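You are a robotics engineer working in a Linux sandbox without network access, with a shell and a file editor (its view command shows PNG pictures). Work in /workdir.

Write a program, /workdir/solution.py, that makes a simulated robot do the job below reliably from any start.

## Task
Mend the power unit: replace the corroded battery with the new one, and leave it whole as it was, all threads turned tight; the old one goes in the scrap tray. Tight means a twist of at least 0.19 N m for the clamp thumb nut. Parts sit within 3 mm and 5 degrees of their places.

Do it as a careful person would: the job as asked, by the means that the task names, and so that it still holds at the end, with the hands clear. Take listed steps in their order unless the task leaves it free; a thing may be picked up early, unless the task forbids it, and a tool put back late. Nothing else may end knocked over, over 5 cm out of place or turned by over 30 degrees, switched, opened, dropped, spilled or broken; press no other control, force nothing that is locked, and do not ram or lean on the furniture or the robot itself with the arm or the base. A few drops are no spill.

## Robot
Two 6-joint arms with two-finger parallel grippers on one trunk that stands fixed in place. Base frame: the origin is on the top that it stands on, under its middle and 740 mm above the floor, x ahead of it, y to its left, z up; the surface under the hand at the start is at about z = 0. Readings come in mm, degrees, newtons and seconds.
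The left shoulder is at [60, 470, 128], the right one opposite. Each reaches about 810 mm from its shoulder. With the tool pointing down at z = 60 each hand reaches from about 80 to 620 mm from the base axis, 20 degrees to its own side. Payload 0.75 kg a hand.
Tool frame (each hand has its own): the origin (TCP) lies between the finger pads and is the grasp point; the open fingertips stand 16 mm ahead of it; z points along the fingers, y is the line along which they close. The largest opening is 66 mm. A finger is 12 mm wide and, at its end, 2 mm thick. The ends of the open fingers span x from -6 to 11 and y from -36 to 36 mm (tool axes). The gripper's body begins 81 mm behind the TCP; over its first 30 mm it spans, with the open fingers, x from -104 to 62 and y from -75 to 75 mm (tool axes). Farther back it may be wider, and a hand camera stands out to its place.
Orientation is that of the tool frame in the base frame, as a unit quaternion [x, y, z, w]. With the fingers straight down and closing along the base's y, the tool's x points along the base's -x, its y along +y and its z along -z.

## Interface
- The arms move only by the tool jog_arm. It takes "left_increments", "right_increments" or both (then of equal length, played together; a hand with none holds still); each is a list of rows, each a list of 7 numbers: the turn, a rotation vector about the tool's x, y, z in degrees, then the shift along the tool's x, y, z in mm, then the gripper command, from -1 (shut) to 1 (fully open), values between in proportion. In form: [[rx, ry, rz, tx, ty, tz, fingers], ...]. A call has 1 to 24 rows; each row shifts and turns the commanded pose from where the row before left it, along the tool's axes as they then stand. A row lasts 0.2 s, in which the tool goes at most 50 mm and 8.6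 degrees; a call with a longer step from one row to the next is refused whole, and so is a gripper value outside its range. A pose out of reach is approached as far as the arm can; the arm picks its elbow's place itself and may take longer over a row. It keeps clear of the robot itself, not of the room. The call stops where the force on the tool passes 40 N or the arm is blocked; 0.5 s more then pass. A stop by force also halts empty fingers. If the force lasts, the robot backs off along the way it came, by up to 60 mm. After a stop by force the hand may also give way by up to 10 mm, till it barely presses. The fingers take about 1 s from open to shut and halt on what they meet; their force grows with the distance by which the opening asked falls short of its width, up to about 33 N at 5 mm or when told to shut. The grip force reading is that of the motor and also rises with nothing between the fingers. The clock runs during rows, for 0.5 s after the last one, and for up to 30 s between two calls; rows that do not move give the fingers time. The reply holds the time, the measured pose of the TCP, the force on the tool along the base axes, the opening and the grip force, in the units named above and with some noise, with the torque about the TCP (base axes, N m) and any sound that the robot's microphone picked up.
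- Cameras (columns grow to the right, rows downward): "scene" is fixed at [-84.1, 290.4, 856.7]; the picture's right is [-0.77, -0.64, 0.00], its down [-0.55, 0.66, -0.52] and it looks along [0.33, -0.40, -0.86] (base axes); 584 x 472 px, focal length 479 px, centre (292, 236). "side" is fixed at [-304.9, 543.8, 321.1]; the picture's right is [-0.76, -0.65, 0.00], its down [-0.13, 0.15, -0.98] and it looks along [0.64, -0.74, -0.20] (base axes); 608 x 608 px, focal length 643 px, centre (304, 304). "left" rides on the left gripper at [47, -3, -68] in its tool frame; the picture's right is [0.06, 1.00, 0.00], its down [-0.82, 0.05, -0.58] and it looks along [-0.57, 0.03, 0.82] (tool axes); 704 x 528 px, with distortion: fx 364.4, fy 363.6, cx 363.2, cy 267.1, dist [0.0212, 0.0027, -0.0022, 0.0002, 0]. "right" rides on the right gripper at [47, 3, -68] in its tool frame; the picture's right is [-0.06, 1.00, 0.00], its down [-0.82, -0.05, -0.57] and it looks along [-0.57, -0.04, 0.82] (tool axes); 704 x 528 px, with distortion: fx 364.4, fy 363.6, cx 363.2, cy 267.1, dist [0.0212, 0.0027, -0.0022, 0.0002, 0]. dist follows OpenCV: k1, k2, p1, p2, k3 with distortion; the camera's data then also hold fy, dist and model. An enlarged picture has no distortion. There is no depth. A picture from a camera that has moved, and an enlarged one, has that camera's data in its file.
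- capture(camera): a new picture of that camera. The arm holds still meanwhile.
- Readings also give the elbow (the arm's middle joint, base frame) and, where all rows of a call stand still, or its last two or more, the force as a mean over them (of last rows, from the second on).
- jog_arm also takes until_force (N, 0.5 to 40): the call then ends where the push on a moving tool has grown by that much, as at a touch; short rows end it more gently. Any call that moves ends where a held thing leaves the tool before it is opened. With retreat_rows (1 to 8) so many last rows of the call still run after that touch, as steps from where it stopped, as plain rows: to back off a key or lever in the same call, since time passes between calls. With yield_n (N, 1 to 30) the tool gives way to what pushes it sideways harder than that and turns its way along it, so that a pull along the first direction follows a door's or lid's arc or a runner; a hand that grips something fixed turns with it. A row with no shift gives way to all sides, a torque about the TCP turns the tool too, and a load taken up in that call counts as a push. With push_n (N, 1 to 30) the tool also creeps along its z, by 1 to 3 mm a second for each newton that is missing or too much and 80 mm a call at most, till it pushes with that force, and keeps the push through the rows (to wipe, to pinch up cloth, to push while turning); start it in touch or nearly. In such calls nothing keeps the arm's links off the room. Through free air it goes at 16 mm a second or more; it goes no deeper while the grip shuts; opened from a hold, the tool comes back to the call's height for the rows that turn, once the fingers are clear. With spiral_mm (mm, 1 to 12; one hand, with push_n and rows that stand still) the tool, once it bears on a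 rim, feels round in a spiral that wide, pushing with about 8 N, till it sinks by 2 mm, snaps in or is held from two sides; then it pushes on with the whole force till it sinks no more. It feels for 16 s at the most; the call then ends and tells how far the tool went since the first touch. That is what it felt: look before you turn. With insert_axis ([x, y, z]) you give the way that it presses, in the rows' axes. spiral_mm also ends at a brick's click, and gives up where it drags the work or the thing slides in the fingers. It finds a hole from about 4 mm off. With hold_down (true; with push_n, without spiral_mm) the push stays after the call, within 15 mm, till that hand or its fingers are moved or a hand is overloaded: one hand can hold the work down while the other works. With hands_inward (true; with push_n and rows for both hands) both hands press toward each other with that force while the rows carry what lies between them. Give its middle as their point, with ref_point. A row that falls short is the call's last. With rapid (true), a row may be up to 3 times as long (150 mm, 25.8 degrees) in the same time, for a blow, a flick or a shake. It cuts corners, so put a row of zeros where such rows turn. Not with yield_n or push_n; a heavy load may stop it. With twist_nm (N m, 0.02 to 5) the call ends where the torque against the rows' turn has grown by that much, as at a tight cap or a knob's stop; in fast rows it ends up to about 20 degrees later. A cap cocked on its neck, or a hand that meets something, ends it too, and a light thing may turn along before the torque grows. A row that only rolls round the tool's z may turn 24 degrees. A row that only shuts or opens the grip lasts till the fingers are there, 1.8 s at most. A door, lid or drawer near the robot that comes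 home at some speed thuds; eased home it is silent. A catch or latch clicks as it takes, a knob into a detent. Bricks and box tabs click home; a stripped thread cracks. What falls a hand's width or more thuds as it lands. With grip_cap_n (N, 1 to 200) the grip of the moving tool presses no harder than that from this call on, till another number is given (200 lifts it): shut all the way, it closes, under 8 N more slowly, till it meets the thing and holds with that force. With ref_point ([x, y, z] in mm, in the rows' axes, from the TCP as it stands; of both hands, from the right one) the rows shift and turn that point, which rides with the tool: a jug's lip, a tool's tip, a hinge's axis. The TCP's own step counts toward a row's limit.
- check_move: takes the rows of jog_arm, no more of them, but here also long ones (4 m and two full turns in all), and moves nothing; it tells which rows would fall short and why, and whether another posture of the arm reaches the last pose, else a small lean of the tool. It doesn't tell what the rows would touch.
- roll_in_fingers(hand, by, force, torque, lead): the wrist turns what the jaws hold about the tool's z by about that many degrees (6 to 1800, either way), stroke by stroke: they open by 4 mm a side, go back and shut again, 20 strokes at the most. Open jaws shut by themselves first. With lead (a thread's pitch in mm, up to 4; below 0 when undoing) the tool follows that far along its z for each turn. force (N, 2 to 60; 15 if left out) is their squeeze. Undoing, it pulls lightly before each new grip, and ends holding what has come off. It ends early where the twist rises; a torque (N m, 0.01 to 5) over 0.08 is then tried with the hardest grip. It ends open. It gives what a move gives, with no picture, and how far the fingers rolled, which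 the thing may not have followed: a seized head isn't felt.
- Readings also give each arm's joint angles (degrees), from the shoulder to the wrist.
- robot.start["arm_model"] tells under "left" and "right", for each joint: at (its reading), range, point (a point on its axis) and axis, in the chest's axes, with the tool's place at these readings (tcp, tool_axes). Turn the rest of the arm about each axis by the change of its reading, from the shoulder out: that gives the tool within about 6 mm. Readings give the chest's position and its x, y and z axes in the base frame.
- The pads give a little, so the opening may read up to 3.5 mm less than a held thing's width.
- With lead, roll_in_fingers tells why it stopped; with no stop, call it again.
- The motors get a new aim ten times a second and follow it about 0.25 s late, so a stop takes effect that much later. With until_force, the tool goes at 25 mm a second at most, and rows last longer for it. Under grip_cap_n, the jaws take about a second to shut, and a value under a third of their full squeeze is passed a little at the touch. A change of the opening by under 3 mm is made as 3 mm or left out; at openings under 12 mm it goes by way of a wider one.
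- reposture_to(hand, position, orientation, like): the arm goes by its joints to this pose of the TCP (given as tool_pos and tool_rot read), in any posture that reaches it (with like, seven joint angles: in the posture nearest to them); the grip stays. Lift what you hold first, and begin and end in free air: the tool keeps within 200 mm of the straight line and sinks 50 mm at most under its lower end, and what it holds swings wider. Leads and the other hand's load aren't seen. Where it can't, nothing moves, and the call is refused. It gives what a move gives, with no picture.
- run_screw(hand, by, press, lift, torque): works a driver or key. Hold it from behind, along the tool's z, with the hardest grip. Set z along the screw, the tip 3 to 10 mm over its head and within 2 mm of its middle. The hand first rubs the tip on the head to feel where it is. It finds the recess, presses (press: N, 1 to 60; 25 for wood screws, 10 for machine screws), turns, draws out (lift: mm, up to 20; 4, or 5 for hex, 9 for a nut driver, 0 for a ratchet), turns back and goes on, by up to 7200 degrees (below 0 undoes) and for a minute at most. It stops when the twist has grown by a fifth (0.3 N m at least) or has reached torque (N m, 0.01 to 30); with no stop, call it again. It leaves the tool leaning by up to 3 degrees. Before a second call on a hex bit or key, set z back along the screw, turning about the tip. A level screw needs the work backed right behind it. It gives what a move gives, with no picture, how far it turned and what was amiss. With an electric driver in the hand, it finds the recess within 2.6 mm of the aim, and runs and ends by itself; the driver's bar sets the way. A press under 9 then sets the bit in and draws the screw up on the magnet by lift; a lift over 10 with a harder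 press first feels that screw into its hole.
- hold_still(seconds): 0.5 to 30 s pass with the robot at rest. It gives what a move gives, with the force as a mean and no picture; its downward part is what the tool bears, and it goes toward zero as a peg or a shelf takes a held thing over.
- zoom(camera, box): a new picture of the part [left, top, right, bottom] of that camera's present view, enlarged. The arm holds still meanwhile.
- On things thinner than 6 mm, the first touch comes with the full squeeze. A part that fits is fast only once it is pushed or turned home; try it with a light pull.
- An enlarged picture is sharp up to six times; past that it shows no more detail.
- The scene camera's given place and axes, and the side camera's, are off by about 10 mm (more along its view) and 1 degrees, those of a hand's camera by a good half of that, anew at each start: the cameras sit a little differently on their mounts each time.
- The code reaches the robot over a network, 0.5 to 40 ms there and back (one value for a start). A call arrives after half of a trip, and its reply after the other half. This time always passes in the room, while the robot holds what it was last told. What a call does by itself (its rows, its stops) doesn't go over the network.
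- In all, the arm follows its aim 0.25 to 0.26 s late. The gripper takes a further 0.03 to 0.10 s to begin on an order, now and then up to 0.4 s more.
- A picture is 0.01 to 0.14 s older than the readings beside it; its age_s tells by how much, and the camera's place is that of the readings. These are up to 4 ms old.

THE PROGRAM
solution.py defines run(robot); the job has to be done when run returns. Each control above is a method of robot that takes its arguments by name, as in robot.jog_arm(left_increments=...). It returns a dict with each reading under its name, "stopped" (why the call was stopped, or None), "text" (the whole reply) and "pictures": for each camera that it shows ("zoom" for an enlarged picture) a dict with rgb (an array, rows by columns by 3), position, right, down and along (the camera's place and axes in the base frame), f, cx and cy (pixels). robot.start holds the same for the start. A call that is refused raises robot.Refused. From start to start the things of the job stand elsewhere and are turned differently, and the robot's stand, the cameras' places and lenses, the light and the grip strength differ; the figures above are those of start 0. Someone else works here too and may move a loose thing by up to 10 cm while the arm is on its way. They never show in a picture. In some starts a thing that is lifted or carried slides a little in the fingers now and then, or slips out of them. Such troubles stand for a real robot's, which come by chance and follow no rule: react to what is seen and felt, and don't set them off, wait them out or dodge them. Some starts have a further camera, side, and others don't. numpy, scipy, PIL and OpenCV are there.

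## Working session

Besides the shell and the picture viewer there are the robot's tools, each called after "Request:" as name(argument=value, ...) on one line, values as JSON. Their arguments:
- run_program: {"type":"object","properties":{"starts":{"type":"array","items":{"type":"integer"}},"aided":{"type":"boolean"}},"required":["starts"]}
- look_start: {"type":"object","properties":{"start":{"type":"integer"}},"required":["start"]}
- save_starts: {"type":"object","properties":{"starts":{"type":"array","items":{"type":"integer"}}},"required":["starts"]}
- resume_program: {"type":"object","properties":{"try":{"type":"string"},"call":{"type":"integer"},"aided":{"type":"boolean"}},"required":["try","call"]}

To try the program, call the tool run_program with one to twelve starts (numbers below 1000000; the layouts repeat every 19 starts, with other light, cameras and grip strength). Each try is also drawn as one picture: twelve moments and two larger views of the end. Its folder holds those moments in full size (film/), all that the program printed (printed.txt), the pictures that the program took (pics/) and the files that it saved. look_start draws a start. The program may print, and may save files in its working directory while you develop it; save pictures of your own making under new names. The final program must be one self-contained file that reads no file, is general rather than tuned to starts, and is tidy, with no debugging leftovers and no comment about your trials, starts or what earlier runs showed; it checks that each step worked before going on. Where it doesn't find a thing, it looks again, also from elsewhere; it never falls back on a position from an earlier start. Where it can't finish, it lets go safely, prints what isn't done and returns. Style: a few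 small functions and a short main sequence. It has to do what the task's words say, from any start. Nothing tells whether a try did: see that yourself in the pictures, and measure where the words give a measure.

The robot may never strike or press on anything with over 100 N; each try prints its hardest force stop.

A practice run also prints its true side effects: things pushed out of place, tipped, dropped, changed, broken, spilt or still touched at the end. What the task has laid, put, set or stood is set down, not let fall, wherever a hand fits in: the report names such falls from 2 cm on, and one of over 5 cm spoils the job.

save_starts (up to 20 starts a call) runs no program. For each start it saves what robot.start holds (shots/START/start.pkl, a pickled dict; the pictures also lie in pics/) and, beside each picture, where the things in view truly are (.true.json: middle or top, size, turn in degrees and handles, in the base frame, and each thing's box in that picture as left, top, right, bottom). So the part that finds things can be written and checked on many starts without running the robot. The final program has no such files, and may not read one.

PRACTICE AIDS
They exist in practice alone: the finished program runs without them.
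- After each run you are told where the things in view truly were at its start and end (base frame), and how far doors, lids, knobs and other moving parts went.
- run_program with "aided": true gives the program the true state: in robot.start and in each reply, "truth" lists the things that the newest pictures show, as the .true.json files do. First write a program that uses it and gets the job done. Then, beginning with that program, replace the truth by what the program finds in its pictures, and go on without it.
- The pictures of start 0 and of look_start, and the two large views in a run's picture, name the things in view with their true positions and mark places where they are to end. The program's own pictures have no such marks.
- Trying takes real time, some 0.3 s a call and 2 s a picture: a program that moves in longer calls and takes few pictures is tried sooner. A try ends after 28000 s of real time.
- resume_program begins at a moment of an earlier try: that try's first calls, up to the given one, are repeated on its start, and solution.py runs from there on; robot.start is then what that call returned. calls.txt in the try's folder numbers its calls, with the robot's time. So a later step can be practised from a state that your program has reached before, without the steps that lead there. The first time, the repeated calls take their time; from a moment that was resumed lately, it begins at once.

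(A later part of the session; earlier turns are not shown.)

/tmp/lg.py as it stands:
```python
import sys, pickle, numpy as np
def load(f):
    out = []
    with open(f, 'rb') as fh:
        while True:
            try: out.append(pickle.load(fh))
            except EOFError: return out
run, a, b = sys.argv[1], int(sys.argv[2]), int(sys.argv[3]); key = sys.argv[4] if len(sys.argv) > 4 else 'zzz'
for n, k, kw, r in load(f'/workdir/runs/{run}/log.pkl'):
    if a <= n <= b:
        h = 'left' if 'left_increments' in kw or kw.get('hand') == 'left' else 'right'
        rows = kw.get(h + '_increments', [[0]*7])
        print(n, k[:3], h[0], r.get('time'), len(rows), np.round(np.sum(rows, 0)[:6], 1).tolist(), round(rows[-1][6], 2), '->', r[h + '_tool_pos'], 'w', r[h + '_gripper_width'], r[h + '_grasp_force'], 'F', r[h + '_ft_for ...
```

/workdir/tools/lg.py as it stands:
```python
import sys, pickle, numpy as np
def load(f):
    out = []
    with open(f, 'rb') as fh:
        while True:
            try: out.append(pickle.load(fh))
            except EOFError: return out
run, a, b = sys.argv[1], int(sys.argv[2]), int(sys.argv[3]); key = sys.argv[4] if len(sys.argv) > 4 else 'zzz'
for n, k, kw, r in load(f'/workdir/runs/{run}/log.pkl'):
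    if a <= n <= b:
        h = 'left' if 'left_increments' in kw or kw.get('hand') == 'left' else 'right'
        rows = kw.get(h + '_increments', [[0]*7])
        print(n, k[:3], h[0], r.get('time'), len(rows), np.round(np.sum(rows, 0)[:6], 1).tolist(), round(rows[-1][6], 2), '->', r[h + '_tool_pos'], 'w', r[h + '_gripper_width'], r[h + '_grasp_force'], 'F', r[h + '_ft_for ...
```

```bash
cd /workdir; python3 tools/lg.py 059_start15 485 491 nut | cut -c1-230; echo; python3 tools/lg.py 059_start16 467 472 nut | cut -c1-230; echo; python3 tools/lg.py 059_start1 253 270 nut | cut -c1-230
```

```text
485 jog r 751.8 5 [-1.0, 0.7, -0.5, 1.7, 2.3, 25.5] 0.33 -> [217.7, -259.4, 20.7] w 43.6 0.0 F [-0.6, 1.0, 2.5] T 0.0  [([263.0, -62.0, 76.0], 0), ([215.0, -258.0, 6.0], 0)]
486 jog r 752.5 1 [0.7, -0.8, -0.0, -2.8, -1.6, -5.4] 0.33 -> [217.7, -259.1, 20.5] w 43.6 0.0 F [0.4, 0.9, -0.9] T -0.02  [([263.0, -62.0, 76.0], 0), ([215.0, -258.0, 6.0], 0)]
487 jog r 754.1 5 [0.0, 0.0, 90.0, 0.0, 0.0, 0.0] 0.33 -> [210.7, -257.4, 20.6] w 43.0 0.1 F [-13.3, -3.2, 9.0] T 0.46  [([263.0, -62.0, 76.0], 0), ([215.0, -258.0, 6.0], 0)]
488 jog r 755.8 3 [0.0, 0.0, 0.0, 0.0, 0.0, 0.0] -1.0 -> [216.7, -258.6, 21.0] w 0.0 25.8 F [-0.2, 0.9, -1.1] T 0.0  [([263.0, -63.0, 76.0], 0), ([240.0, -259.0, 6.0], 0)]
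489 jog r 757.5 3 [0.0, 0.0, 0.0, 0.0, 0.0, 0.0] 0.21 -> [216.8, -261.4, 21.4] w 38.5 0.0 F [-2.4, -7.7, 8.1] T 0.05  [([263.0, -63.0, 76.0], 0), ([240.0, -259.0, 6.0], 0)]
490 jog r 759.0 5 [0.0, 0.0, -90.0, 0.0, 0.0, 0.0] 0.21 -> [217.1, -259.8, 21.8] w 40.0 0.1 F [-0.1, -1.1, 1.1] T -0.02  [([263.0, -63.0, 76.0], 0), ([244.0, -245.0, 6.0], 0)]
491 jog r 760.7 3 [0.0, 0.0, 0.0, 0.0, 0.0, 0.0] -1.0 -> [216.7, -259.3, 21.9] w 0.0 25.9 F [0.4, 0.4, -0.1] T 0.02  [([263.0, -63.0, 76.0], 0), ([244.0, -245.0, 6.0], 0)]

467 jog r 748.1 1 [0.0, -0.6, -0.1, -3.2, -1.4, -2.2] 0.33 -> [165.0, -108.2, 21.7] w 43.7 0.1 F [0.7, 0.6, -0.6] T -0.04  [([213.0, 88.0, 75.0], 0), ([169.0, -109.0, 6.0], 0)]
468 jog r 749.6 5 [0.0, 0.0, 90.0, 0.0, 0.0, 0.0] 0.33 -> [153.4, -106.6, 22.0] w 42.9 0.1 F [-10.5, -3.1, 3.6] T 0.43  [([213.0, 88.0, 75.0], 0), ([169.0, -109.0, 6.0], 0)]
469 jog r 751.3 3 [0.0, 0.0, 0.0, 0.0, 0.0, 0.0] -1.0 -> [164.1, -106.4, 22.4] w 0.0 21.1 F [0.0, 0.6, 0.1] T 0.0  [([213.0, 88.0, 75.0], 0), ([185.0, -108.0, 6.0], 0)]
470 jog r 753.0 3 [0.0, 0.0, 0.0, 0.0, 0.0, 0.0] 0.21 -> [164.1, -108.3, 22.6] w 39.0 0.1 F [-0.4, -5.1, 4.6] T 0.03  [([213.0, 88.0, 75.0], 0), ([185.0, -108.0, 6.0], 0)]
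471 jog r 754.5 5 [0.0, 0.0, -90.0, 0.0, 0.0, 0.0] 0.21 -> [165.7, -108.6, 23.0] w 40.0 0.2 F [-0.9, -3.0, 0.1] T 0.04  [([213.0, 88.0, 75.0], 0), ([182.0, -99.0, 6.0], 0)]
472 jog r 756.3 3 [0.0, 0.0, 0.0, 0.0, 0.0, 0.0] -1.0 -> [165.7, -108.3, 23.2] w 0.0 25.4 F [0.3, -0.5, -0.5] T 0.01  [([213.0, 88.0, 75.0], 0), ([177.0, -94.0, 6.0], 0)]

253 jog r 429.6 3 [0.0, 0.0, 0.0, 0.0, 0.0, 0.0] -1.0 -> [263.2, -15.8, 89.9] w 23.8 33.2 F [2.0, 5.2, -0.1] T 0.02  [([263.0, -12.0, 80.0], 0), ([198.0, -203.0, 6.0], 0)]
254 jog r 433.1 15 [0.0, 0.0, -329.2, 0.0, 0.0, 0.0] -1.0 -> [263.0, -16.2, 90.6] w 23.8 32.4 F [2.9, 5.6, 1.7] T 0.02  [([263.0, -13.0, 81.0], 1), ([198.0, -203.0, 6.0], 0)]
255 jog r 433.8 1 [-0.1, 0.3, 0.8, 0.8, 0.6, 0.2] -1.0 -> [263.1, -15.9, 90.5] w 23.8 32.7 F [2.2, 3.9, 4.4] T 0.01  [([263.0, -12.0, 81.0], 2), ([198.0, -203.0, 6.0], 0)]
256 jog r 434.7 2 [0.1, 0.5, -0.0, 0.3, -0.2, -4.3] -1.0 -> [263.0, -16.2, 90.7] w 23.8 32.6 F [1.1, 0.0, -2.3] T 0.0  [([263.0, -13.0, 81.0], 1), ([198.0, -203.0, 6.0], 0)]
257 jog r 435.7 2 [0.1, 0.2, -0.0, 0.2, -0.1, -2.2] -1.0 -> [262.9, -16.2, 90.6] w 23.8 33.3 F [3.0, 5.1, -0.7] T 0.0  [([263.0, -13.0, 81.0], 2), ([198.0, -203.0, 6.0], 0)]
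258 jog r 436.6 2 [0.1, 0.2, -0.0, 0.2, -0.1, -2.2] -1.0 -> [262.9, -16.2, 90.8] w 23.8 32.9 F [1.9, 5.7, -2.1] T -0.03  [([263.0, -13.0, 81.0], 2), ([198.0, -203.0, 6.0], 0)]
259 jog r 437.5 2 [0.1, 0.2, -0.0, 0.2, -0.1, -2.2] -1.0 -> [262.8, -16.2, 91.1] w 23.8 32.7 F [1.2, 2.2, -3.1] T -0.04  [([263.0, -13.0, 82.0], 2), ([198.0, -203.0, 6.0], 0)]
260 jog r 438.4 2 [0.1, 0.2, -0.0, 0.2, -0.1, -2.2] -1.0 -> [262.9, -15.8, 93.1] w 23.8 32.9 F [3.3, 7.2, 0.4] T -0.02  [([263.0, -12.0, 84.0], 2), ([198.0, -203.0, 6.0], 0)]
261 jog r 439.3 2 [0.1, 0.2, -0.0, 0.2, -0.1, -2.2] -1.0 -> [262.7, -15.9, 94.9] w 23.8 32.8 F [3.2, 6.1, -0.9] T 0.02  [([263.0, -12.0, 85.0], 2), ([198.0, -203.0, 6.0], 0)]
262 jog r 440.0 1 [-0.3, -1.0, 0.0, -1.2, 0.2, 10.8] -1.0 -> [262.3, -17.5, 92.3] w 23.8 32.8 F [2.4, 5.1, 3.4] T -0.01  [([262.0, -14.0, 83.0], 2), ([198.0, -203.0, 6.0], 0)]
263 jog r 441.8 3 [0.0, 0.0, 0.0, 0.0, 0.0, 0.0] 0.33 -> [262.5, -17.1, 92.4] w 43.8 0.1 F [0.5, -0.2, -0.2] T 0.01  [([350.0, 8.0, 13.0], 180), ([198.0, -203.0, 6.0], 0)]
264 jog r 445.5 15 [0.0, 0.0, 329.2, 0.0, 0.0, 0.0] 0.33 -> [262.3, -16.7, 93.0] w 43.8 0.0 F [2.5, 3.2, 0.4] T 0.02  [([350.0, 8.0, 13.0], 180), ([198.0, -203.0, 6.0], 0)]
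265 jog r 446.8 4 [1.1, -2.1, 0.0, -0.1, 1.3, 10.7] 0.33 -> [261.4, -17.3, 90.3] w 43.8 0.1 F [-3.3, -6.5, -0.5] T -0.03  [([350.0, 8.0, 13.0], 180), ([198.0, -203.0, 6.0], 0)]
266 jog r 448.1 4 [0.2, -0.0, -0.0, 1.0, 0.8, -0.8] 0.33 -> [261.2, -15.9, 91.2] w 43.8 0.0 F [-2.7, -6.1, -0.3] T -0.02  [([350.0, 8.0, 13.0], 180), ([198.0, -203.0, 6.0], 0)]
267 jog r 449.4 4 [-0.8, 1.2, 0.0, 1.2, 2.2, -9.8] 0.33 -> [263.6, -16.0, 92.6] w 43.8 0.1 F [-2.6, -3.3, -2.2] T -0.01  [([350.0, 8.0, 13.0], 180), ([198.0, -203.0, 6.0], 0)]
268 jog r 450.7 4 [0.6, -1.2, -0.3, -0.1, -4.5, 9.3] 0.33 -> [263.2, -15.7, 92.2] w 43.8 0.1 F [-1.8, -6.7, -1.2] T 0.02  [([350.0, 8.0, 13.0], 180), ([198.0, -203.0, 6.0], 0)]
269 jog r 451.4 1 [-0.4, 0.8, 0.3, -1.3, 1.7, -7.2] 0.33 -> [263.1, -15.5, 92.4] w 43.8 0.1 F [1.3, 2.7, 0.2] T -0.01  [([350.0, 8.0, 13.0], 180), ([198.0, -203.0, 6.0], 0)]
270 jog r 453.1 3 [0.0, 0.0, 0.0, 0.0, 0.0, 0.0] -1.0 -> [263.1, -15.7, 92.3] w 0.0 25.4 F [0.9, 3.8, 0.5] T -0.02  [([350.0, 8.0, 13.0], 180), ([198.0, -203.0, 6.0], 0)]
```

```bash
cd /workdir; sed -n '/== T0/,$p' runs/059_start7/dbg.txt | grep -v "power uni" | cut -c1-150; grep -c "is not where" runs/059*/dbg.txt; n=$(grep "== CONN" runs/059_start7/dbg.txt | cut -d' ' -f4); python3 tools/lg.py 059_start7 $((n+26)) $((n+66)) conn | cut -c1-190
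```

```text
== T0 call 546 t 862.6 cpu 31
    tw #583 58 [ 217.3 -247.6   87.6] 22.9 0.15 [(-143.0, 69.0), (27.0, 69.0)] [([59.0, 69.0], 0)]
    tw #584 65 [ 217.3 -247.4   87.6] 22.9 0.15 [(-143.0, 69.0), (21.0, 69.0)] [([59.0, 69.0], 0)]
    tw #585 72 [ 217.5 -247.4   87.6] 22.9 0.2 [(-143.0, 69.0), (16.0, 69.0)] [([59.0, 69.0], 0)]
== T1 call 588 t 907.3 cpu 31
    tw #620 -11 [ 219.3 -113.4   91.6] 22.9 0.12 [(70.0, 69.0), (16.0, 69.0)] [([59.0, 69.0], 0)]
    tw #623 13 [ 218.5 -112.8   91.4] 22.9 0.13 [(46.0, 69.0), (16.0, 69.0)] [([59.0, 69.0], 0)]
    tw #624 21 [ 218.4 -112.7   91.4] 22.9 0.16 [(39.0, 69.0), (16.0, 69.0)] [([59.0, 69.0], 0)]
    tw #625 28 [ 218.4 -112.4   91.4] 22.9 0.13 [(33.0, 69.0), (16.0, 69.0)] [([59.0, 69.0], 0)]
    tw #626 35 [ 218.5 -112.3   91.4] 22.9 0.23 [(28.0, 69.0), (16.0, 69.0)] [([59.0, 69.0], 0)]
    tw #627 40 [ 218.6 -112.2   91.4] 22.9 0.27 [(24.0, 69.0), (16.0, 69.0)] [([59.0, 69.0], 0)]
    tw #628 43 [ 218.6 -112.1   91.4] 22.9 0.3 [(22.0, 69.0), (16.0, 69.0)] [([59.0, 69.0], 0)]
    tw #629 46 [ 218.7 -112.1   91.4] 22.9 0.3 [(20.0, 69.0), (16.0, 69.0)] [([59.0, 69.0], 0)]
    tw #630 49 [ 218.9 -112.    91.4] 22.9 0.33 [(18.0, 69.0), (16.0, 69.0)] [([59.0, 69.0], 0)]
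    tw #631 47 [ 218.9 -112.    91.4] 22.9 -0.12 [(18.0, 69.0), (16.0, 69.0)] [([59.0, 69.0], 0)]
== T2 call 633 t 953.0 cpu 33
    tw #648 -153 [ 220.1 -247.1   90.1] 23.2 0.13 [(18.0, 69.0), (16.0, 69.0)] [([59.0, 69.0], 0)]
    tw #649 -146 [ 221.  -246.9   90.3] 22.9 0.22 [(18.0, 69.0), (16.0, 69.0)] [([59.0, 69.0], 0)]
    tw #650 -141 [ 221.1 -247.    90.3] 22.9 0.28 [(18.0, 69.0), (16.0, 69.0)] [([59.0, 69.0], 0)]
    tw #651 -138 [ 221.1 -247.    90.3] 22.9 0.34 [(18.0, 69.0), (16.0, 69.0)] [([59.0, 69.0], 0)]
== T3 call 654 t 979.0 cpu 33
    tw #670 -153 [ 219.9 -111.5   90.9] 23.2 0.52 [(10.0, 69.0), (16.0, 69.0)] [([59.0, 69.0], 0)]
== CONN call 673 t 1005.0 cpu 34
  L076 #677 connector q0.83 d [ 0.1  1.5 -0.6 -0.1 -0.   0.1] at [ 131.6 -179.    -0.6   -0.1   -0.     0.3] [ 124 -181   13]y-90t0
  L077 #682 connector q0.91 d [ 0.1 -0.6  0.6 -0.2 -0.   0. ] at [ 131.7 -179.6   -0.1   -0.3   -0.1    0.3] [ 124 -181   13]y-90t0
   closed right 12.8 [  -0.3    0.    28.5  127.3 -127.3   -0. ]
  L078 #688 connector q0.72 d [-0.1 -0.8  0.2  1.   0.   0.3] at [ 134.  -182.5   13.7   -0.     0.1    1. ] [ 126 -183   27]y-89t0
  L079 #692 connector q0.63 d [ 0.1 -0.6 -2.2  1.  -0.2 -0. ] at [ 250.  -179.4   88.2    1.    -0.1    0. ] [ 243 -179   98]y-90t2
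   settle right 13 [ 0.8 -0.1  0.3  0.  -0.1  0.1] [-0.2  0.8 -0.6  0.1  0.2 -0.4] [0.2 0.8 0.3 0.1 0.3 0.1]
dipped True [ 0.7 -0.4  6.2 -0.1  0.1  0.1]
    #715 jog_arm  ['heard: snap']
   lower [-0.1 -1.3  3.   0.1 -0.2 -0. ] F [-2.6, -7.0, 23.2]
seated [ 0.  -1.2  3.   0.1 -0.2 -0. ]
    #716 jog_arm  ['heard: pop']
  L082 #718 connector q0.68 d [ 0.1  0.9 -1.6 -0.6 -0.1  0.1] at [ 248.2 -179.1   89.6   -0.5   -0.1   -0. ] [ 241 -179  102]y-90t0
dipped False [-0.1 -0.9  3.1 -0.8 -0.1 -0.3]
    #730 jog_arm  ['heard: snap']
   lower [ 0.4 -0.6  1.4 -0.  -0.3 -0.3] F [-1.0, -4.6, 22.8]
seated [ 0.6 -0.6  1.4 -0.  -0.3 -0.3]
  L086 #734 connector q0.72 d [ 0.   0.8 -1.2 -0.  -0.   0.2] at [ 247.2 -180.1   59.1    0.1   -0.5   -0.7] [ 240 -181   72]y-91t0
checked [ 0.6  0.1  0.3 -0.1 -0.4 -0. ]
== rest call 734 t 1077.8 cpu 37
== end call 736
runs/059_start1/dbg.txt:0
runs/059_start10/dbg.txt:0
runs/059_start11/dbg.txt:0
runs/059_start12/dbg.txt:0
runs/059_start15/dbg.txt:0
runs/059_start16/dbg.txt:0
runs/059_start2/dbg.txt:0
runs/059_start3/dbg.txt:1
runs/059_start4/dbg.txt:0
runs/059_start6/dbg.txt:2
runs/059_start7/dbg.txt:0
runs/059_start8/dbg.txt:0
699 jog r 1039.8 4 [0.2, -0.1, 0.1, -3.6, -4.0, -0.2] -1.0 -> [249.0, -181.6, 100.6] w 12.8 33.4 F [-1.7, -1.5, -2.0] T -0.01  [([241.0, -178.0, 81.0], 2)]
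700 jog r 1041.2 4 [-0.7, 1.1, -0.0, 5.1, 3.4, 4.2] -1.0 -> [248.6, -183.7, 99.2] w 12.8 32.8 F [1.3, 2.8, -0.3] T 0.01  [([241.0, -180.0, 80.0], 2)]
701 jog r 1042.5 4 [0.8, -1.0, -0.3, -5.7, -2.4, -4.3] -1.0 -> [249.3, -181.1, 101.1] w 12.8 33.2 F [-1.7, -2.3, -2.3] T 0.01  [([242.0, -177.0, 82.0], 2)]
702 jog r 1043.9 4 [-0.4, 0.7, 0.2, 4.9, 1.3, 4.2] -1.0 -> [248.8, -183.3, 99.5] w 12.8 33.4 F [0.5, 1.5, 0.0] T 0.01  [([241.0, -179.0, 80.0], 2)]
703 jog r 1045.2 4 [0.1, -0.3, 0.1, -1.9, -1.5, -3.3] -1.0 -> [248.9, -183.3, 100.5] w 12.8 33.4 F [-1.2, -0.9, -2.4] T -0.01  [([241.0, -180.0, 81.0], 2)]
704 jog r 1046.6 4 [0.3, -0.5, -0.1, -1.8, -0.2, 1.4] -1.0 -> [249.4, -181.8, 100.5] w 12.8 32.8 F [0.1, 0.5, -0.5] T 0.0  [([242.0, -178.0, 82.0], 2)]
705 jog r 1047.9 4 [-0.5, 0.7, 0.1, 2.9, 1.0, 0.0] -1.0 -> [248.9, -183.2, 101.0] w 12.8 32.9 F [-0.9, -1.2, -1.8] T 0.07  [([241.0, -179.0, 82.0], 2)]
706 jog r 1049.3 4 [-0.1, 0.1, -0.0, -1.9, -1.2, 4.9] -1.0 -> [250.1, -182.5, 100.6] w 12.8 33.4 F [-0.2, -1.2, 0.3] T 0.01  [([243.0, -178.0, 82.0], 2)]
707 jog r 1050.6 4 [-0.1, 0.0, -0.3, 1.6, 3.5, -3.5] -1.0 -> [249.9, -182.8, 100.3] w 12.8 33.0 F [1.0, 2.8, 0.1] T 0.0  [([242.0, -179.0, 82.0], 2)]
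708 jog r 1051.5 1 [0.4, -0.5, 0.1, -1.2, -2.8, -1.5] -1.0 -> [249.9, -183.0, 100.3] w 12.8 33.0 F [-0.4, -0.3, -2.0] T 0.0  [([242.0, -179.0, 82.0], 2)]
709 jog r 1053.0 5 [-1.4, 1.8, -0.2, -0.1, 1.1, 13.7] -1.0 -> [249.6, -183.6, 94.3] w 12.8 32.7 F [-0.6, -0.2, 1.6] T -0.02  [([242.0, -180.0, 75.0], 3)]
710 jog r 1053.8 1 [0.4, -0.4, -0.1, -0.2, 1.6, -0.6] -1.0 -> [249.3, -183.6, 93.6] w 12.8 32.9 F [0.9, 0.3, 5.3] T -0.02  [([242.0, -180.0, 74.0], 3)]
711 jog r 1054.5 1 [-0.0, -0.0, -0.0, -0.2, 0.1, 2.0] -1.0 -> [249.2, -183.6, 93.1] w 12.8 33.0 F [0.6, -0.6, 9.4] T -0.01  [([242.0, -180.0, 74.0], 2)]
712 jog r 1055.2 1 [-0.0, -0.0, -0.0, -0.2, 0.1, 2.0] -1.0 -> [249.0, -183.9, 92.1] w 12.8 32.8 F [0.4, -2.7, 15.3] T -0.01  [([242.0, -180.0, 73.0], 1)]
713 jog r 1056.0 1 [-0.0, -0.0, -0.0, -0.2, 0.1, 2.0] -1.0 -> [249.0, -183.9, 91.9] w 12.8 32.8 F [-1.6, -4.2, 18.5] T -0.02  [([242.0, -180.0, 73.0], 1)]
714 jog r 1056.7 1 [-0.0, -0.0, -0.0, -0.2, 0.1, 2.0] -1.0 -> [248.9, -184.0, 91.7] w 12.8 33.0 F [-2.0, -5.7, 20.4] T -0.04  [([242.0, -180.0, 73.0], 1)]
715 jog r 1057.5 1 [-0.0, -0.0, -0.0, -0.2, 0.1, 2.0] -1.0 -> [248.8, -184.5, 91.1] w 12.8 32.8 F [-2.6, -7.0, 23.2] T -0.04  [([241.0, -180.0, 72.0], 0)]
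716 jog r 1059.8 9 [1.2, -1.4, 0.5, 3.8, -3.0, -40.0] -1.0 -> [247.8, -186.6, 110.3] w 12.8 33.1 F [0.7, 0.4, -3.4] T 0.02  [([240.0, -183.0, 91.0], 0)]
717 jog r 1061.2 4 [-0.6, 0.6, 0.1, -1.4, -1.9, -5.2] -1.0 -> [249.2, -183.1, 120.6] w 12.8 32.9 F [-0.9, -0.3, -1.5] T -0.02  [([241.0, -179.0, 102.0], 0)]
719 jog r 1063.2 5 [1.1, -1.9, 0.4, -0.1, 5.7, 17.5] -1.0 -> [245.7, -183.6, 102.3] w 12.8 32.8 F [2.9, 5.0, -0.7] T -0.02  [([238.0, -179.0, 84.0], 2)]
720 jog r 1064.5 4 [-0.3, 0.6, 0.1, 0.2, -3.7, 1.0] -1.0 -> [247.3, -184.5, 102.4] w 12.8 32.6 F [-0.6, 0.6, -0.5] T 0.01  [([240.0, -180.0, 84.0], 2)]
721 jog r 1065.3 1 [-0.1, 0.0, 0.0, 0.3, 1.4, 1.8] -1.0 -> [247.5, -184.2, 102.5] w 12.8 32.8 F [1.2, 0.8, -0.2] T -0.03  [([240.0, -180.0, 84.0], 2)]
723 jog r 1066.9 4 [-0.9, 1.0, -0.3, 0.9, 0.2, 5.4] -1.0 -> [248.3, -184.6, 102.8] w 12.8 33.1 F [-1.3, -2.6, -1.2] T 0.01  [([241.0, -180.0, 84.0], 2)]
724 jog r 1068.3 4 [0.3, 0.2, 0.2, -2.2, 0.3, -0.7] -1.0 -> [247.3, -184.3, 101.9] w 12.8 33.2 F [-2.6, -3.6, -0.8] T -0.02  [([240.0, -180.0, 83.0], 1)]
725 jog r 1069.0 1 [0.4, -0.6, 0.2, 1.2, 0.2, -3.1] -1.0 -> [247.5, -184.6, 101.9] w 12.8 33.1 F [-0.4, 0.2, -0.8] T 0.03  [([240.0, -180.0, 83.0], 1)]
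726 jog r 1070.6 5 [-1.4, 1.9, -0.2, -0.0, 1.2, 13.8] -1.0 -> [247.4, -185.0, 92.9] w 12.8 33.5 F [0.3, -1.4, 0.1] T 0.03  [([240.0, -181.0, 74.0], 1)]
727 jog r 1071.3 1 [0.3, -0.6, -0.3, 0.1, 0.6, 3.1] -1.0 -> [247.5, -184.5, 91.9] w 12.8 33.0 F [1.1, -1.1, 14.1] T -0.03  [([240.0, -180.0, 73.0], 0)]
728 jog r 1072.1 1 [-0.0, -0.0, -0.0, -0.2, 0.1, 2.0] -1.0 -> [247.4, -184.6, 91.8] w 12.8 33.0 F [-0.5, -3.2, 17.6] T -0.08  [([240.0, -180.0, 73.0], 0)]
729 jog r 1072.8 1 [-0.0, -0.0, -0.0, -0.2, 0.1, 2.0] -1.0 -> [247.5, -184.6, 91.7] w 12.8 33.2 F [-0.4, -4.1, 19.7] T -0.08  [([240.0, -180.0, 73.0], 0)]
730 jog r 1073.5 1 [-0.0, -0.0, -0.0, -0.2, 0.1, 2.0] -1.0 -> [247.8, -185.2, 91.1] w 12.8 32.6 F [-1.0, -4.6, 22.8] T -0.05  [([240.0, -181.0, 72.0], 0)]
731 jog r 1074.3 1 [0.9, -0.7, 0.5, 0.5, -2.1, -12.0] -1.0 -> [247.8, -185.1, 91.0] w 12.8 33.5 F [0.2, -1.1, -0.2] T 0.05  [([240.0, -181.0, 72.0], 0)]
732 jog r 1075.7 3 [0.0, 0.0, 0.0, 0.0, 0.0, 0.0] -0.09 -> [247.4, -184.9, 91.0] w 29.9 0.0 F [0.6, 0.9, -0.4] T -0.04  [([240.0, -181.0, 72.0], 0)]
733 jog r 1077.8 8 [0.6, -0.7, 0.6, 2.2, -2.2, -41.7] -0.09 -> [248.0, -185.3, 125.0] w 29.9 0.1 F [0.6, 2.1, -2.1] T 0.03  [([240.0, -181.0, 72.0], 0)]
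735 jog r 1083.7 24 [-3.4, 3.7, 90.1, 206.3, -171.7, -93.8] -0.09 -> [257.1, -475.7, 246.2] w 29.9 0.1 F [-2.6, -0.3, -1.5] T -0.03  [([240.0, -181.0, 72.0], 0)]
736 jog r 1084.5 1 [0.0, 0.0, 0.0, 0.0, 0.0, 0.0] -0.09 -> [257.2, -475.7, 246.4] w 29.9 0.1 F [-2.0, 1.2, -2.5] T -0.01  [([240.0, -181.0, 72.0], 0)]
```

```bash
cd /workdir; wc -l src/*; cat src/a_base.py
```

```text
  366 src/a_base.py
  226 src/b_arm.py
  382 src/c_job.py
   27 src/t_log.py
   21 src/t_spot.py
   35 src/x1.py
   35 src/x2.py
    9 src/x3.py
   19 src/x4.py
  109 src/z_hooks.py
 1229 total
"""Replace the battery of the power unit. Lengths are in mm, angles in degrees.

Each hand camera matches solid models of the things to the edges in its picture. A few such
views of the unit calibrate the arms; a fresh view precedes every grasp and every fitting.
"""
from contextlib import suppress

import cv2
import numpy as np
from numpy.linalg import inv, norm
from scipy.optimize import least_squares
from scipy.spatial import ConvexHull
from scipy.spatial.transform import Rotation


class Trouble(Exception):
    """A step did not work out."""


# ---------------------------------------------------------------- geometry

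def pose(shift=(0, 0, 0), turn=(0, 0, 0)):
    T = np.eye(4)
    T[:3, :3] = cv2.Rodrigues(np.radians(np.array(turn, float)))[0]
    T[:3, 3] = shift
    return T


def pose_of(origin, axes):
    return pose(origin, Rotation.from_matrix(np.transpose(axes)).as_rotvec(degrees=True))


def down(point, yaw):
    """The tool at a point, fingers down."""
    return pose(point, (0, 0, yaw)) @ pose(turn=(0, 180, 0))


def raised(T, height):
    return pose((0, 0, height)) @ T


def gap(A, B):
    """The shift and the turn that take pose A to pose B."""
    turn = Rotation.from_matrix(B[:3, :3] @ A[:3, :3].T).as_rotvec(degrees=True)
    return np.r_[B[:3, 3] - A[:3, 3], turn]


def apply(T, points):
    return np.asarray(points, float) @ T[:3, :3].T + T[:3, 3]


def grid(*axes):
    return np.stack(np.meshgrid(*axes, indexing="ij"), -1).reshape(-1, len(axes)).astype(float)


class Solid:
    """A coloured convex body. One that is not 'matched' only hides others."""

    def __init__(self, corners, colour, matched=True):
        self.corners, self.colour, self.matched = np.array(corners, float), colour, matched
        hull = ConvexHull(self.corners)
        faces = hull.equations
        self.planes = faces[np.unique(faces.round(5), axis=0, return_index=True)[1]]
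        edges = np.array([(i, j, *np.delete(hull.simplices[i], k))
                          for i, near in enumerate(hull.neighbors) for k, j in enumerate(near)
                          if j > i and faces[i, :3] @ faces[j, :3] < 0.99999])
        self.edge_faces, self.edges = faces[edges[:, :2]], self.corners[edges[:, 2:]]

    def heights(self, points):
        return points @ self.planes[:, :3].T + self.planes[:, 3]

    def hit(self, eye, rays):
        slope = rays @ self.planes[:, :3].T
        reach = -self.heights(eye) / np.where(abs(slope) < 1e-9, 1e-9, slope)
        enter = np.where(slope <= -1e-9, reach, 0).max(1)
        leave = np.where(slope > -1e-9, reach, np.inf).min(1)
        return np.where(enter < leave, enter, np.inf)


def box(x, y, z, colour, bevel=0, matched=True):
    corners = grid(x, y, z)
    if bevel:
        inward = np.sign(corners.mean(0) - corners) * bevel
        corners = np.vstack([corners + inward * axes for axes in 1 - np.eye(3)])
    return Solid(corners, colour, matched)


def drum(y, radius, z, colour):
    angles = np.arange(12) * np.pi / 6
    corners = [(radius * np.cos(a), y + radius * np.sin(a), h) for a in angles for h in z]
    return Solid(corners, colour, matched=False)


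def walls(x, y, z, thick, colour):
    return [box((x[0], x[0] + thick), y, z, colour), box((x[1] - thick, x[1]), y, z, colour),
            box(x, (y[0], y[0] + thick), z, colour), box(x, (y[1] - thick, y[1]), z, colour)]


def cast(bodies, eye, rays):
    """How far each ray goes till it meets one of the bodies, and the colour there."""
    depth, colour = np.full(len(rays), np.inf), np.tile(np.array(TABLE, float), (len(rays), 1))
    for solids, T in bodies:
        own_eye, own_rays = apply(inv(T), eye), rays @ T[:3, :3]
        for solid in solids:
            reach = solid.hit(own_eye, own_rays)
            colour[reach < depth] = solid.colour
            depth = np.minimum(reach, depth)
    return depth, colour


# ---------------------------------------------------------------- the things

TABLE, CREAM, BLACK, DARK = (120, 122, 120), (205, 195, 170), (40, 38, 36), (58, 56, 54)
GREY, STEEL, RED, BLUE = (112, 104, 90), (150, 150, 150), (160, 35, 30), (30, 80, 160)
YELLOW, GREEN, BOARD, LIME = (220, 165, 30), (38, 100, 55), (18, 72, 42), (60, 140, 70)
STUDS = (-68, 68)

UNIT = [box((-47, 103), (-100, 160), (0, 6.3), CREAM),
        *walls((-47, 103), (-100, 160), (0, 22.7), 2.8, CREAM)[1:],
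        *walls((-26.15, 26.15), (-53.15, 53.15), (6.3, 18.1), 3.8, BLACK),
        box((63.9, 98.3), (-84.7, 75.1), (6.3, 9.7), BOARD),
        box((91, 98.5), (-67, 62), (9.7, 20), LIME, matched=False),
        box((-26, -7.6), (112.2, 148), (6.3, 20), LIME),
        box((27.2, 88.5), (104.7, 149.9), (6.3, 39.4), DARK),
        box((43, 72.9), (100.3, 154), (6.3, 45.2), YELLOW, bevel=4.8),
        box((30.3, 47.7), (27.1, 44.7), (6.3, 58.4), BLACK),
        box((30.3, 47.7), (-44.7, -27.1), (6.3, 58.4), RED),
        *[box((35, 43), (y - 4, y + 4), (58.4, 64.8), YELLOW, matched=False) for y in (-36, 36)],
        *[drum(y, 3, (6.3, 77), STEEL) for y in STUDS]]
TRAY = [box((-60, 60), (-85, 85), (0, 4), RED), *walls((-60, 60), (-85, 85), (0, 30), 3, RED)]
CONNECTOR = [box((-18.6, 18.6), (-45.8, 45.8), (0, 10), YELLOW),
             box((-7, 7), (-20, 20), (10, 26), YELLOW),
             box((-1, 4), (-36, -30), (10, 10.1), RED, matched=False),
             box((3, 6), (31, 39), (10, 10.1), BLACK, matched=False)]
BAR = [box((-8.85, 8.85), (-81.85, 81.85), (0, 10), BLUE)]
NUT = [drum(0, 12, (0, 12), STEEL)]


def battery(colour):
    return [box((-21.35, 21.35), (-48.35, 48.35), (0, 52), colour),
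            box((10, 21), (-45, -27), (52, 52.2), RED), box((10, 21), (27, 45), (52, 52.2), BLACK),
            *[box((12, 19), (y - 3.5, y + 3.5), (52, 55), STEEL, matched=False) for y in (-36, 36)]]


def gripper(opening):
    """The fingers, their carriers and the camera, in the tool frame."""
    solids = [box((30, 70), (-25, 25), (-100, -58), BLACK, matched=False)]
    for side in (1, -1):
        def section(x, y, z):
            return grid(x, side * (opening / 2 + np.array(y)), [z])
        tip, knuckle = section((-2, 8), (0, 1.6), 16), section((-14.6, 18), (3, 16.8), -24)
        root = [*section((-15, 20), (2, 30), -24), *section((-25, 36), (3, 45), -55)]
        solids += [Solid([*tip, *knuckle], BLACK), Solid(root, BLACK, matched=False)]
    return solids


class Thing:
    """Its frame stands on the middle of its foot, with y along its length."""

    def __init__(self, name, solids, grip=0, width=0, seat=(0, 0, 0), entry=0):
        self.name, self.solids = name, solids
        self.grip = grip            # height of the TCP when it is held
        self.width = width          # across the fingers
        self.seat = pose(seat)      # its place in the unit
        self.entry = entry          # height over the seat at which it first meets the unit
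        self.carrier, self.place = None, None

    @property
    def pose(self):
        return self.carrier.pose @ self.place if self.carrier else self.place

    def put(self, T, carrier=None):
        """Note where it is, and whether the unit or an arm carries it."""
        self.carrier, self.place = carrier, inv(carrier.pose) @ T if carrier else T


# ---------------------------------------------------------------- seeing

def camera_pose(data):
    return pose_of(data["position"], [data["right"], data["down"], data["along"]])


class Picture:
    """A camera's picture; 'fingers' are the bodies that always stand in its way."""

    def __init__(self, data, place=None, fingers=()):
        self.image = cv2.GaussianBlur(data["rgb"].astype(np.float32), (0, 0), 0.7)
        self.place, self.fingers = camera_pose(data) if place is None else place, list(fingers)
        self.focal = np.array([data["f"], data.get("fy", data["f"])])
        self.centre = np.array([data["cx"], data["cy"]]) - 0.5
        self.dist = np.array(data.get("dist", np.zeros(5)), float)

    def pixels(self, T, points):
        seen = apply(inv(self.place) @ T, points)
        xy = seen[..., :2] / np.maximum(seen[..., 2:], 1e-3)
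        r2 = np.minimum((xy * xy).sum(-1, keepdims=True), 4)
        k1, k2, p1, p2, _ = self.dist
        scale = 1 + k1 * r2 + k2 * r2 * r2 + 2 * (xy @ (p2, p1))[..., None]
        return (xy * scale + r2 * (p2, p1)) * self.focal + self.centre

    def trace(self, bodies, pixels):
        flat = ((pixels - self.centre) / self.focal).reshape(-1, 1, 2)
        xy = cv2.undistortPoints(flat, np.eye(3), self.dist)[:, 0]
        rays = np.c_[xy, np.ones(len(xy))] @ self.place[:3, :3].T
        return cast([*bodies, *self.fingers], self.place[:3, 3], rays)

    def shows(self, pixels):
        return ((pixels > 4) & (pixels < np.array(self.image.shape[1::-1]) - 5)).all(-1)

    def clear(self):
        """An image that is 1 where no finger is in the way and 0 elsewhere."""
        rows, columns = self.image.shape[:2]
        pixels = grid(np.arange(2, rows, 4), np.arange(2, columns, 4))[:, ::-1]
        free = np.isinf(self.trace([], pixels)[0]).reshape(len(range(2, rows, 4)), -1)
        return cv2.resize(cv2.erode(free.astype(np.float32), None), (columns, rows))


def sample(image, pixels):
    return cv2.remap(image, pixels.astype(np.float32), None, cv2.INTER_LINEAR)


def shades(rgb):
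    """Hue and, with less weight, brightness; other light only adds a constant to them."""
    mix = np.array([[1, -1, 0], [0.5, 0.5, -1], [0.15, 0.15, 0.15]], np.float32)
    return np.log(np.float32(rgb) + 12) @ mix.T


def marks(bodies, eye, count, margin=14):
    """Points that the eye sees on a thing and on the table around it, with their colours."""
    corners = np.vstack([apply(T, solid.corners) for solids, T in bodies for solid in solids])
    shadow = (eye + (corners - eye) * eye[2] / np.maximum(eye[2] - corners[:, 2:], 50))[:, :2]
    low, size = shadow.min(0) - margin, np.ptp(shadow, axis=0) + 2 * margin
    counts = np.ceil(size * np.sqrt(count / size.prod()))
    rays = grid(*[a + s * (np.arange(n) + 0.5) / n for a, s, n in zip(low, size, counts)], [0]) - eye
    depth, colour = cast(bodies, eye, rays)
    return eye + np.minimum(depth, 1)[:, None] * rays, colour


def spot(picture, bodies, middle, span):
    """A thing's rough pose on the table, within a span around a point, and how well it fits."""
    image, clear = shades(picture.image), picture.clear()
    neutral = (clear > 0.95) & (norm(image[..., :2], axis=-1) < 0.4)
    image = cv2.GaussianBlur(np.dstack([image - np.median(image[neutral], axis=0), clear]), (0, 0), 1.5)
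    best, around = pose((*middle, 0)), np.arange(0, 360, 15)
    for turns, reach, step, count in ((around[::2], span, 14, 70), (around, (42, 42), 7, 200),
                                      (grid(range(-12, 13, 3), (0, 180)).sum(1), (9, 9), 3, 900)):
        shifts, results = grid(*[np.arange(-r, r + 1, step) for r in reach], [0]), []
        for T in (best @ pose(turn=(0, 0, yaw)) for yaw in turns):
            points, colours = marks(bodies, apply(inv(T), picture.place[:3, 3]), count)
            found = sample(image, picture.pixels(pose(), apply(T, points) + shifts[:, None]))
            shown = found[..., 3:] > 0.95
            a, b = shown * found[..., :3], shown * (shades(colours) - shades(TABLE))
            energy = np.maximum((a * a + b * b).sum((1, 2)), 1.2 * (b * b).sum((1, 2)).max() + 1e-3)
            score = 2 * (a * b).sum((1, 2)) / energy * np.minimum(1, shown.mean((1, 2)) / 0.6)
            results.append((score.max(), pose(shifts[score.argmax()]) @ T))
        score, best = max(results, key=lambda result: result[0])
    return best, score


def outline(picture, bodies, T, others, spacing):
    """Points on the visible outlines: in the model, in the picture, the normals, the colour steps."""
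    eye, rows = apply(inv(T), picture.place[:3, 3]), []
    for solid in (solid for solid in bodies[0][0] if solid.matched):
        facing = solid.edge_faces @ (*eye, 1) > 0
        for a, b in solid.edges[facing[:, 0] != facing[:, 1]]:
            count = round(norm(b - a) * picture.focal[0] / norm((a + b) / 2 - eye) / spacing) or 1
            rows += [(a + (b - a) * (k + 0.5) / count, b - a, solid.corners.mean(0), solid.colour)
                     for k in range(count)]
    points, along, inside, colour = np.transpose(rows, (1, 0, 2))
    pixels = picture.pixels(T, points)
    normal = (picture.pixels(T, points + 0.001 * along) - pixels)[:, ::-1] * (1, -1)
    inward = picture.pixels(T, points + 0.01 * (inside - points)) - pixels
    normal *= (-np.sign((inward * normal).sum(1)) / (norm(normal, axis=1) + 1e-12))[:, None]
    depth = apply(inv(picture.place) @ T, points)[:, 2]
    scene = [(solids, T @ place) for solids, place in bodies] + others
    (behind, beside), (before, own) = (picture.trace(scene, pixels + s * normal) for s in (1.5, -1.5))
    step = colour - beside
    keep = (picture.shows(pixels) & (own == colour).all(1) & (behind > depth - 3)
            & (abs(before - depth) < 25) & (norm(step, axis=1) > 25))
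    if keep.sum() < 25:
        raise Trouble("too little of the thing is in view")
    return points[keep], pixels[keep], normal[keep], step[keep]


def nudged(T, change, pivot):
    return T @ pose((0, 0, pivot)) @ pose(change[:3], change[3:]) @ pose((0, 0, -pivot))


def pixel_rates(picture, T, points, pivot):
    """How the points move in the picture with each of the six ways to change the pose."""
    now = picture.pixels(T, points)
    return np.array([picture.pixels(nudged(T, e / 100, pivot), points) - now for e in np.eye(6)]) * 100


def search_edges(picture, bodies, T, others, doubt, pivot):
    """Try many poses about T, from coarse to fine, for the one whose outline lies on edges."""
    points, pixels, normal, step = outline(picture, bodies, T, others, 7)
    rates = pixel_rates(picture, T, points, pivot) * doubt[:, None, None]
    ways, effect, _ = np.linalg.svd((rates * normal).sum(-1) / np.sqrt(len(points)), False)
    size = norm(step, axis=1, keepdims=True)
    step = (step / size / (size + 30)).astype(np.float32)
    rng = np.random.default_rng(0)
    tries, blur = rng.normal(0, 1.3, (3000, 6)), max(effect[0] / 3, 2)
    while True:
        image, at = cv2.GaussianBlur(picture.image, (0, 0), 0.6 * blur), np.tensordot(tries, rates, 1)
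        inner, outer = (np.clip(pixels + at + s * normal, 0, np.array(image.shape[1::-1]) - 1)
                        for s in (-blur, blur))
        rise = np.einsum("tpc,pc->tp", sample(image, inner) - sample(image, outer), step)
        tries = tries[np.argsort(0.003 * (tries ** 2).sum(1) - np.tanh(2 * rise).mean(1))[:40]]
        if blur <= 1.5:
            return nudged(T, tries[0] * doubt, pivot)
        spread = rng.normal(size=(1500, 6)) * np.minimum(0.5 * blur / (effect + 1e-6), 0.5)
        tries, blur = np.vstack([tries, rng.choice(tries, 1500) + spread @ ways.T]), 0.72 * blur


def nearest_edges(picture, pixels, normal, step, reach):
    """How far along each normal the expected colour step lies, and whether there is one."""
    offsets = np.arange(-reach - 2, reach + 3)
    profile = sample(picture.image, pixels[:, None] + offsets[:, None] * normal[:, None])
    rise = np.einsum("poc,pc->po", profile[:, :-2] - profile[:, 2:], step / norm(step, axis=1)[:, None])
    before, here, after, offsets = rise[:, :-2], rise[:, 1:-1], rise[:, 2:], offsets[2:-2]
    merit = (here >= before) * (here >= after) * (here > 5) * np.sqrt(abs(here))
    best = np.arange(len(pixels)), (merit * np.exp(-0.5 * (offsets / reach) ** 2)).argmax(1)
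    fraction = 0.5 * (before - after) / np.minimum(before - 2 * here + after, -1e-6)
    return offsets[best[1]] + np.clip(fraction[best], -0.5, 0.5), merit[best] > 0


def fit_edges(picture, bodies, guess, others, doubt, pivot):
    """The pose that lays the outline on the picture's edges, and the share of it that fits."""
    doubt = np.array(doubt, float)
    T = search_edges(picture, bodies, guess, others, doubt, pivot)
    for reach in (5, 4, 3, 2):
        points, pixels, normal, step = outline(picture, bodies, T, others, 5)
        miss, found = nearest_edges(picture, pixels, normal, step, reach)
        rates = (pixel_rates(picture, T, points, pivot) * normal).sum(-1)
        moved = gap(pose(), pose((0, 0, -pivot)) @ inv(guess) @ T @ pose((0, 0, pivot)))
        change = np.zeros(6)
        for scale in reach / np.array([2, 3, 4, 5, 5]):
            weight = 0.1 * found / (scale + (miss - change @ rates) ** 2 / scale) ** 2
            change = np.linalg.solve(rates * weight @ rates.T + np.diag(doubt ** -2),
                                     rates @ (weight * miss) - moved / doubt ** 2)
        T = nudged(T, change, pivot)
    return T, np.mean(found & (abs(miss - change @ rates) < 1))


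def fit_rings(picture, guess, span, scale=4):
    """A nut's pose from the circles of its hole and its rim, and how clearly they show."""
    def plane(half):
        steps = np.arange(-half * scale, half * scale + 1) / scale
        return grid(steps, steps, [12]).reshape(len(steps), len(steps), 3)

    points, ring = plane(span + 13), plane(13) @ (1, 1j, 0)
    pixels = picture.pixels(guess, points)
    image = cv2.GaussianBlur(np.log(sample(picture.image, pixels).mean(-1) + 20), (0, 0), 1)
    slope = (np.gradient(image, axis=0) + 1j * np.gradient(image, axis=1)) * scale
    slope *= sample(picture.clear(), pixels) > 0.95
    lines = slope ** 2 / (abs(slope) ** 2 + 0.05 ** 2)
    score = 1
    for field, order, radius, width in ((lines, 2, 3.3, 0.4), (lines, 2, 11, 0.7)):
        band = np.exp(-0.5 * ((abs(ring) - radius) / width) ** 2)
        kernel = band / band.sum() * np.exp(1j * order * np.angle(ring))
        match = sum(cv2.matchTemplate(part(field).astype(np.float32), part(kernel).astype(np.float32),
                                      cv2.TM_CCORR) for part in (np.real, np.imag))
        score = score * np.sqrt(np.maximum(match, 0))
    best = np.array(np.unravel_index(score.argmax(), score.shape)) / scale - span
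    return guess @ pose((*best, 0)), score.max()
```

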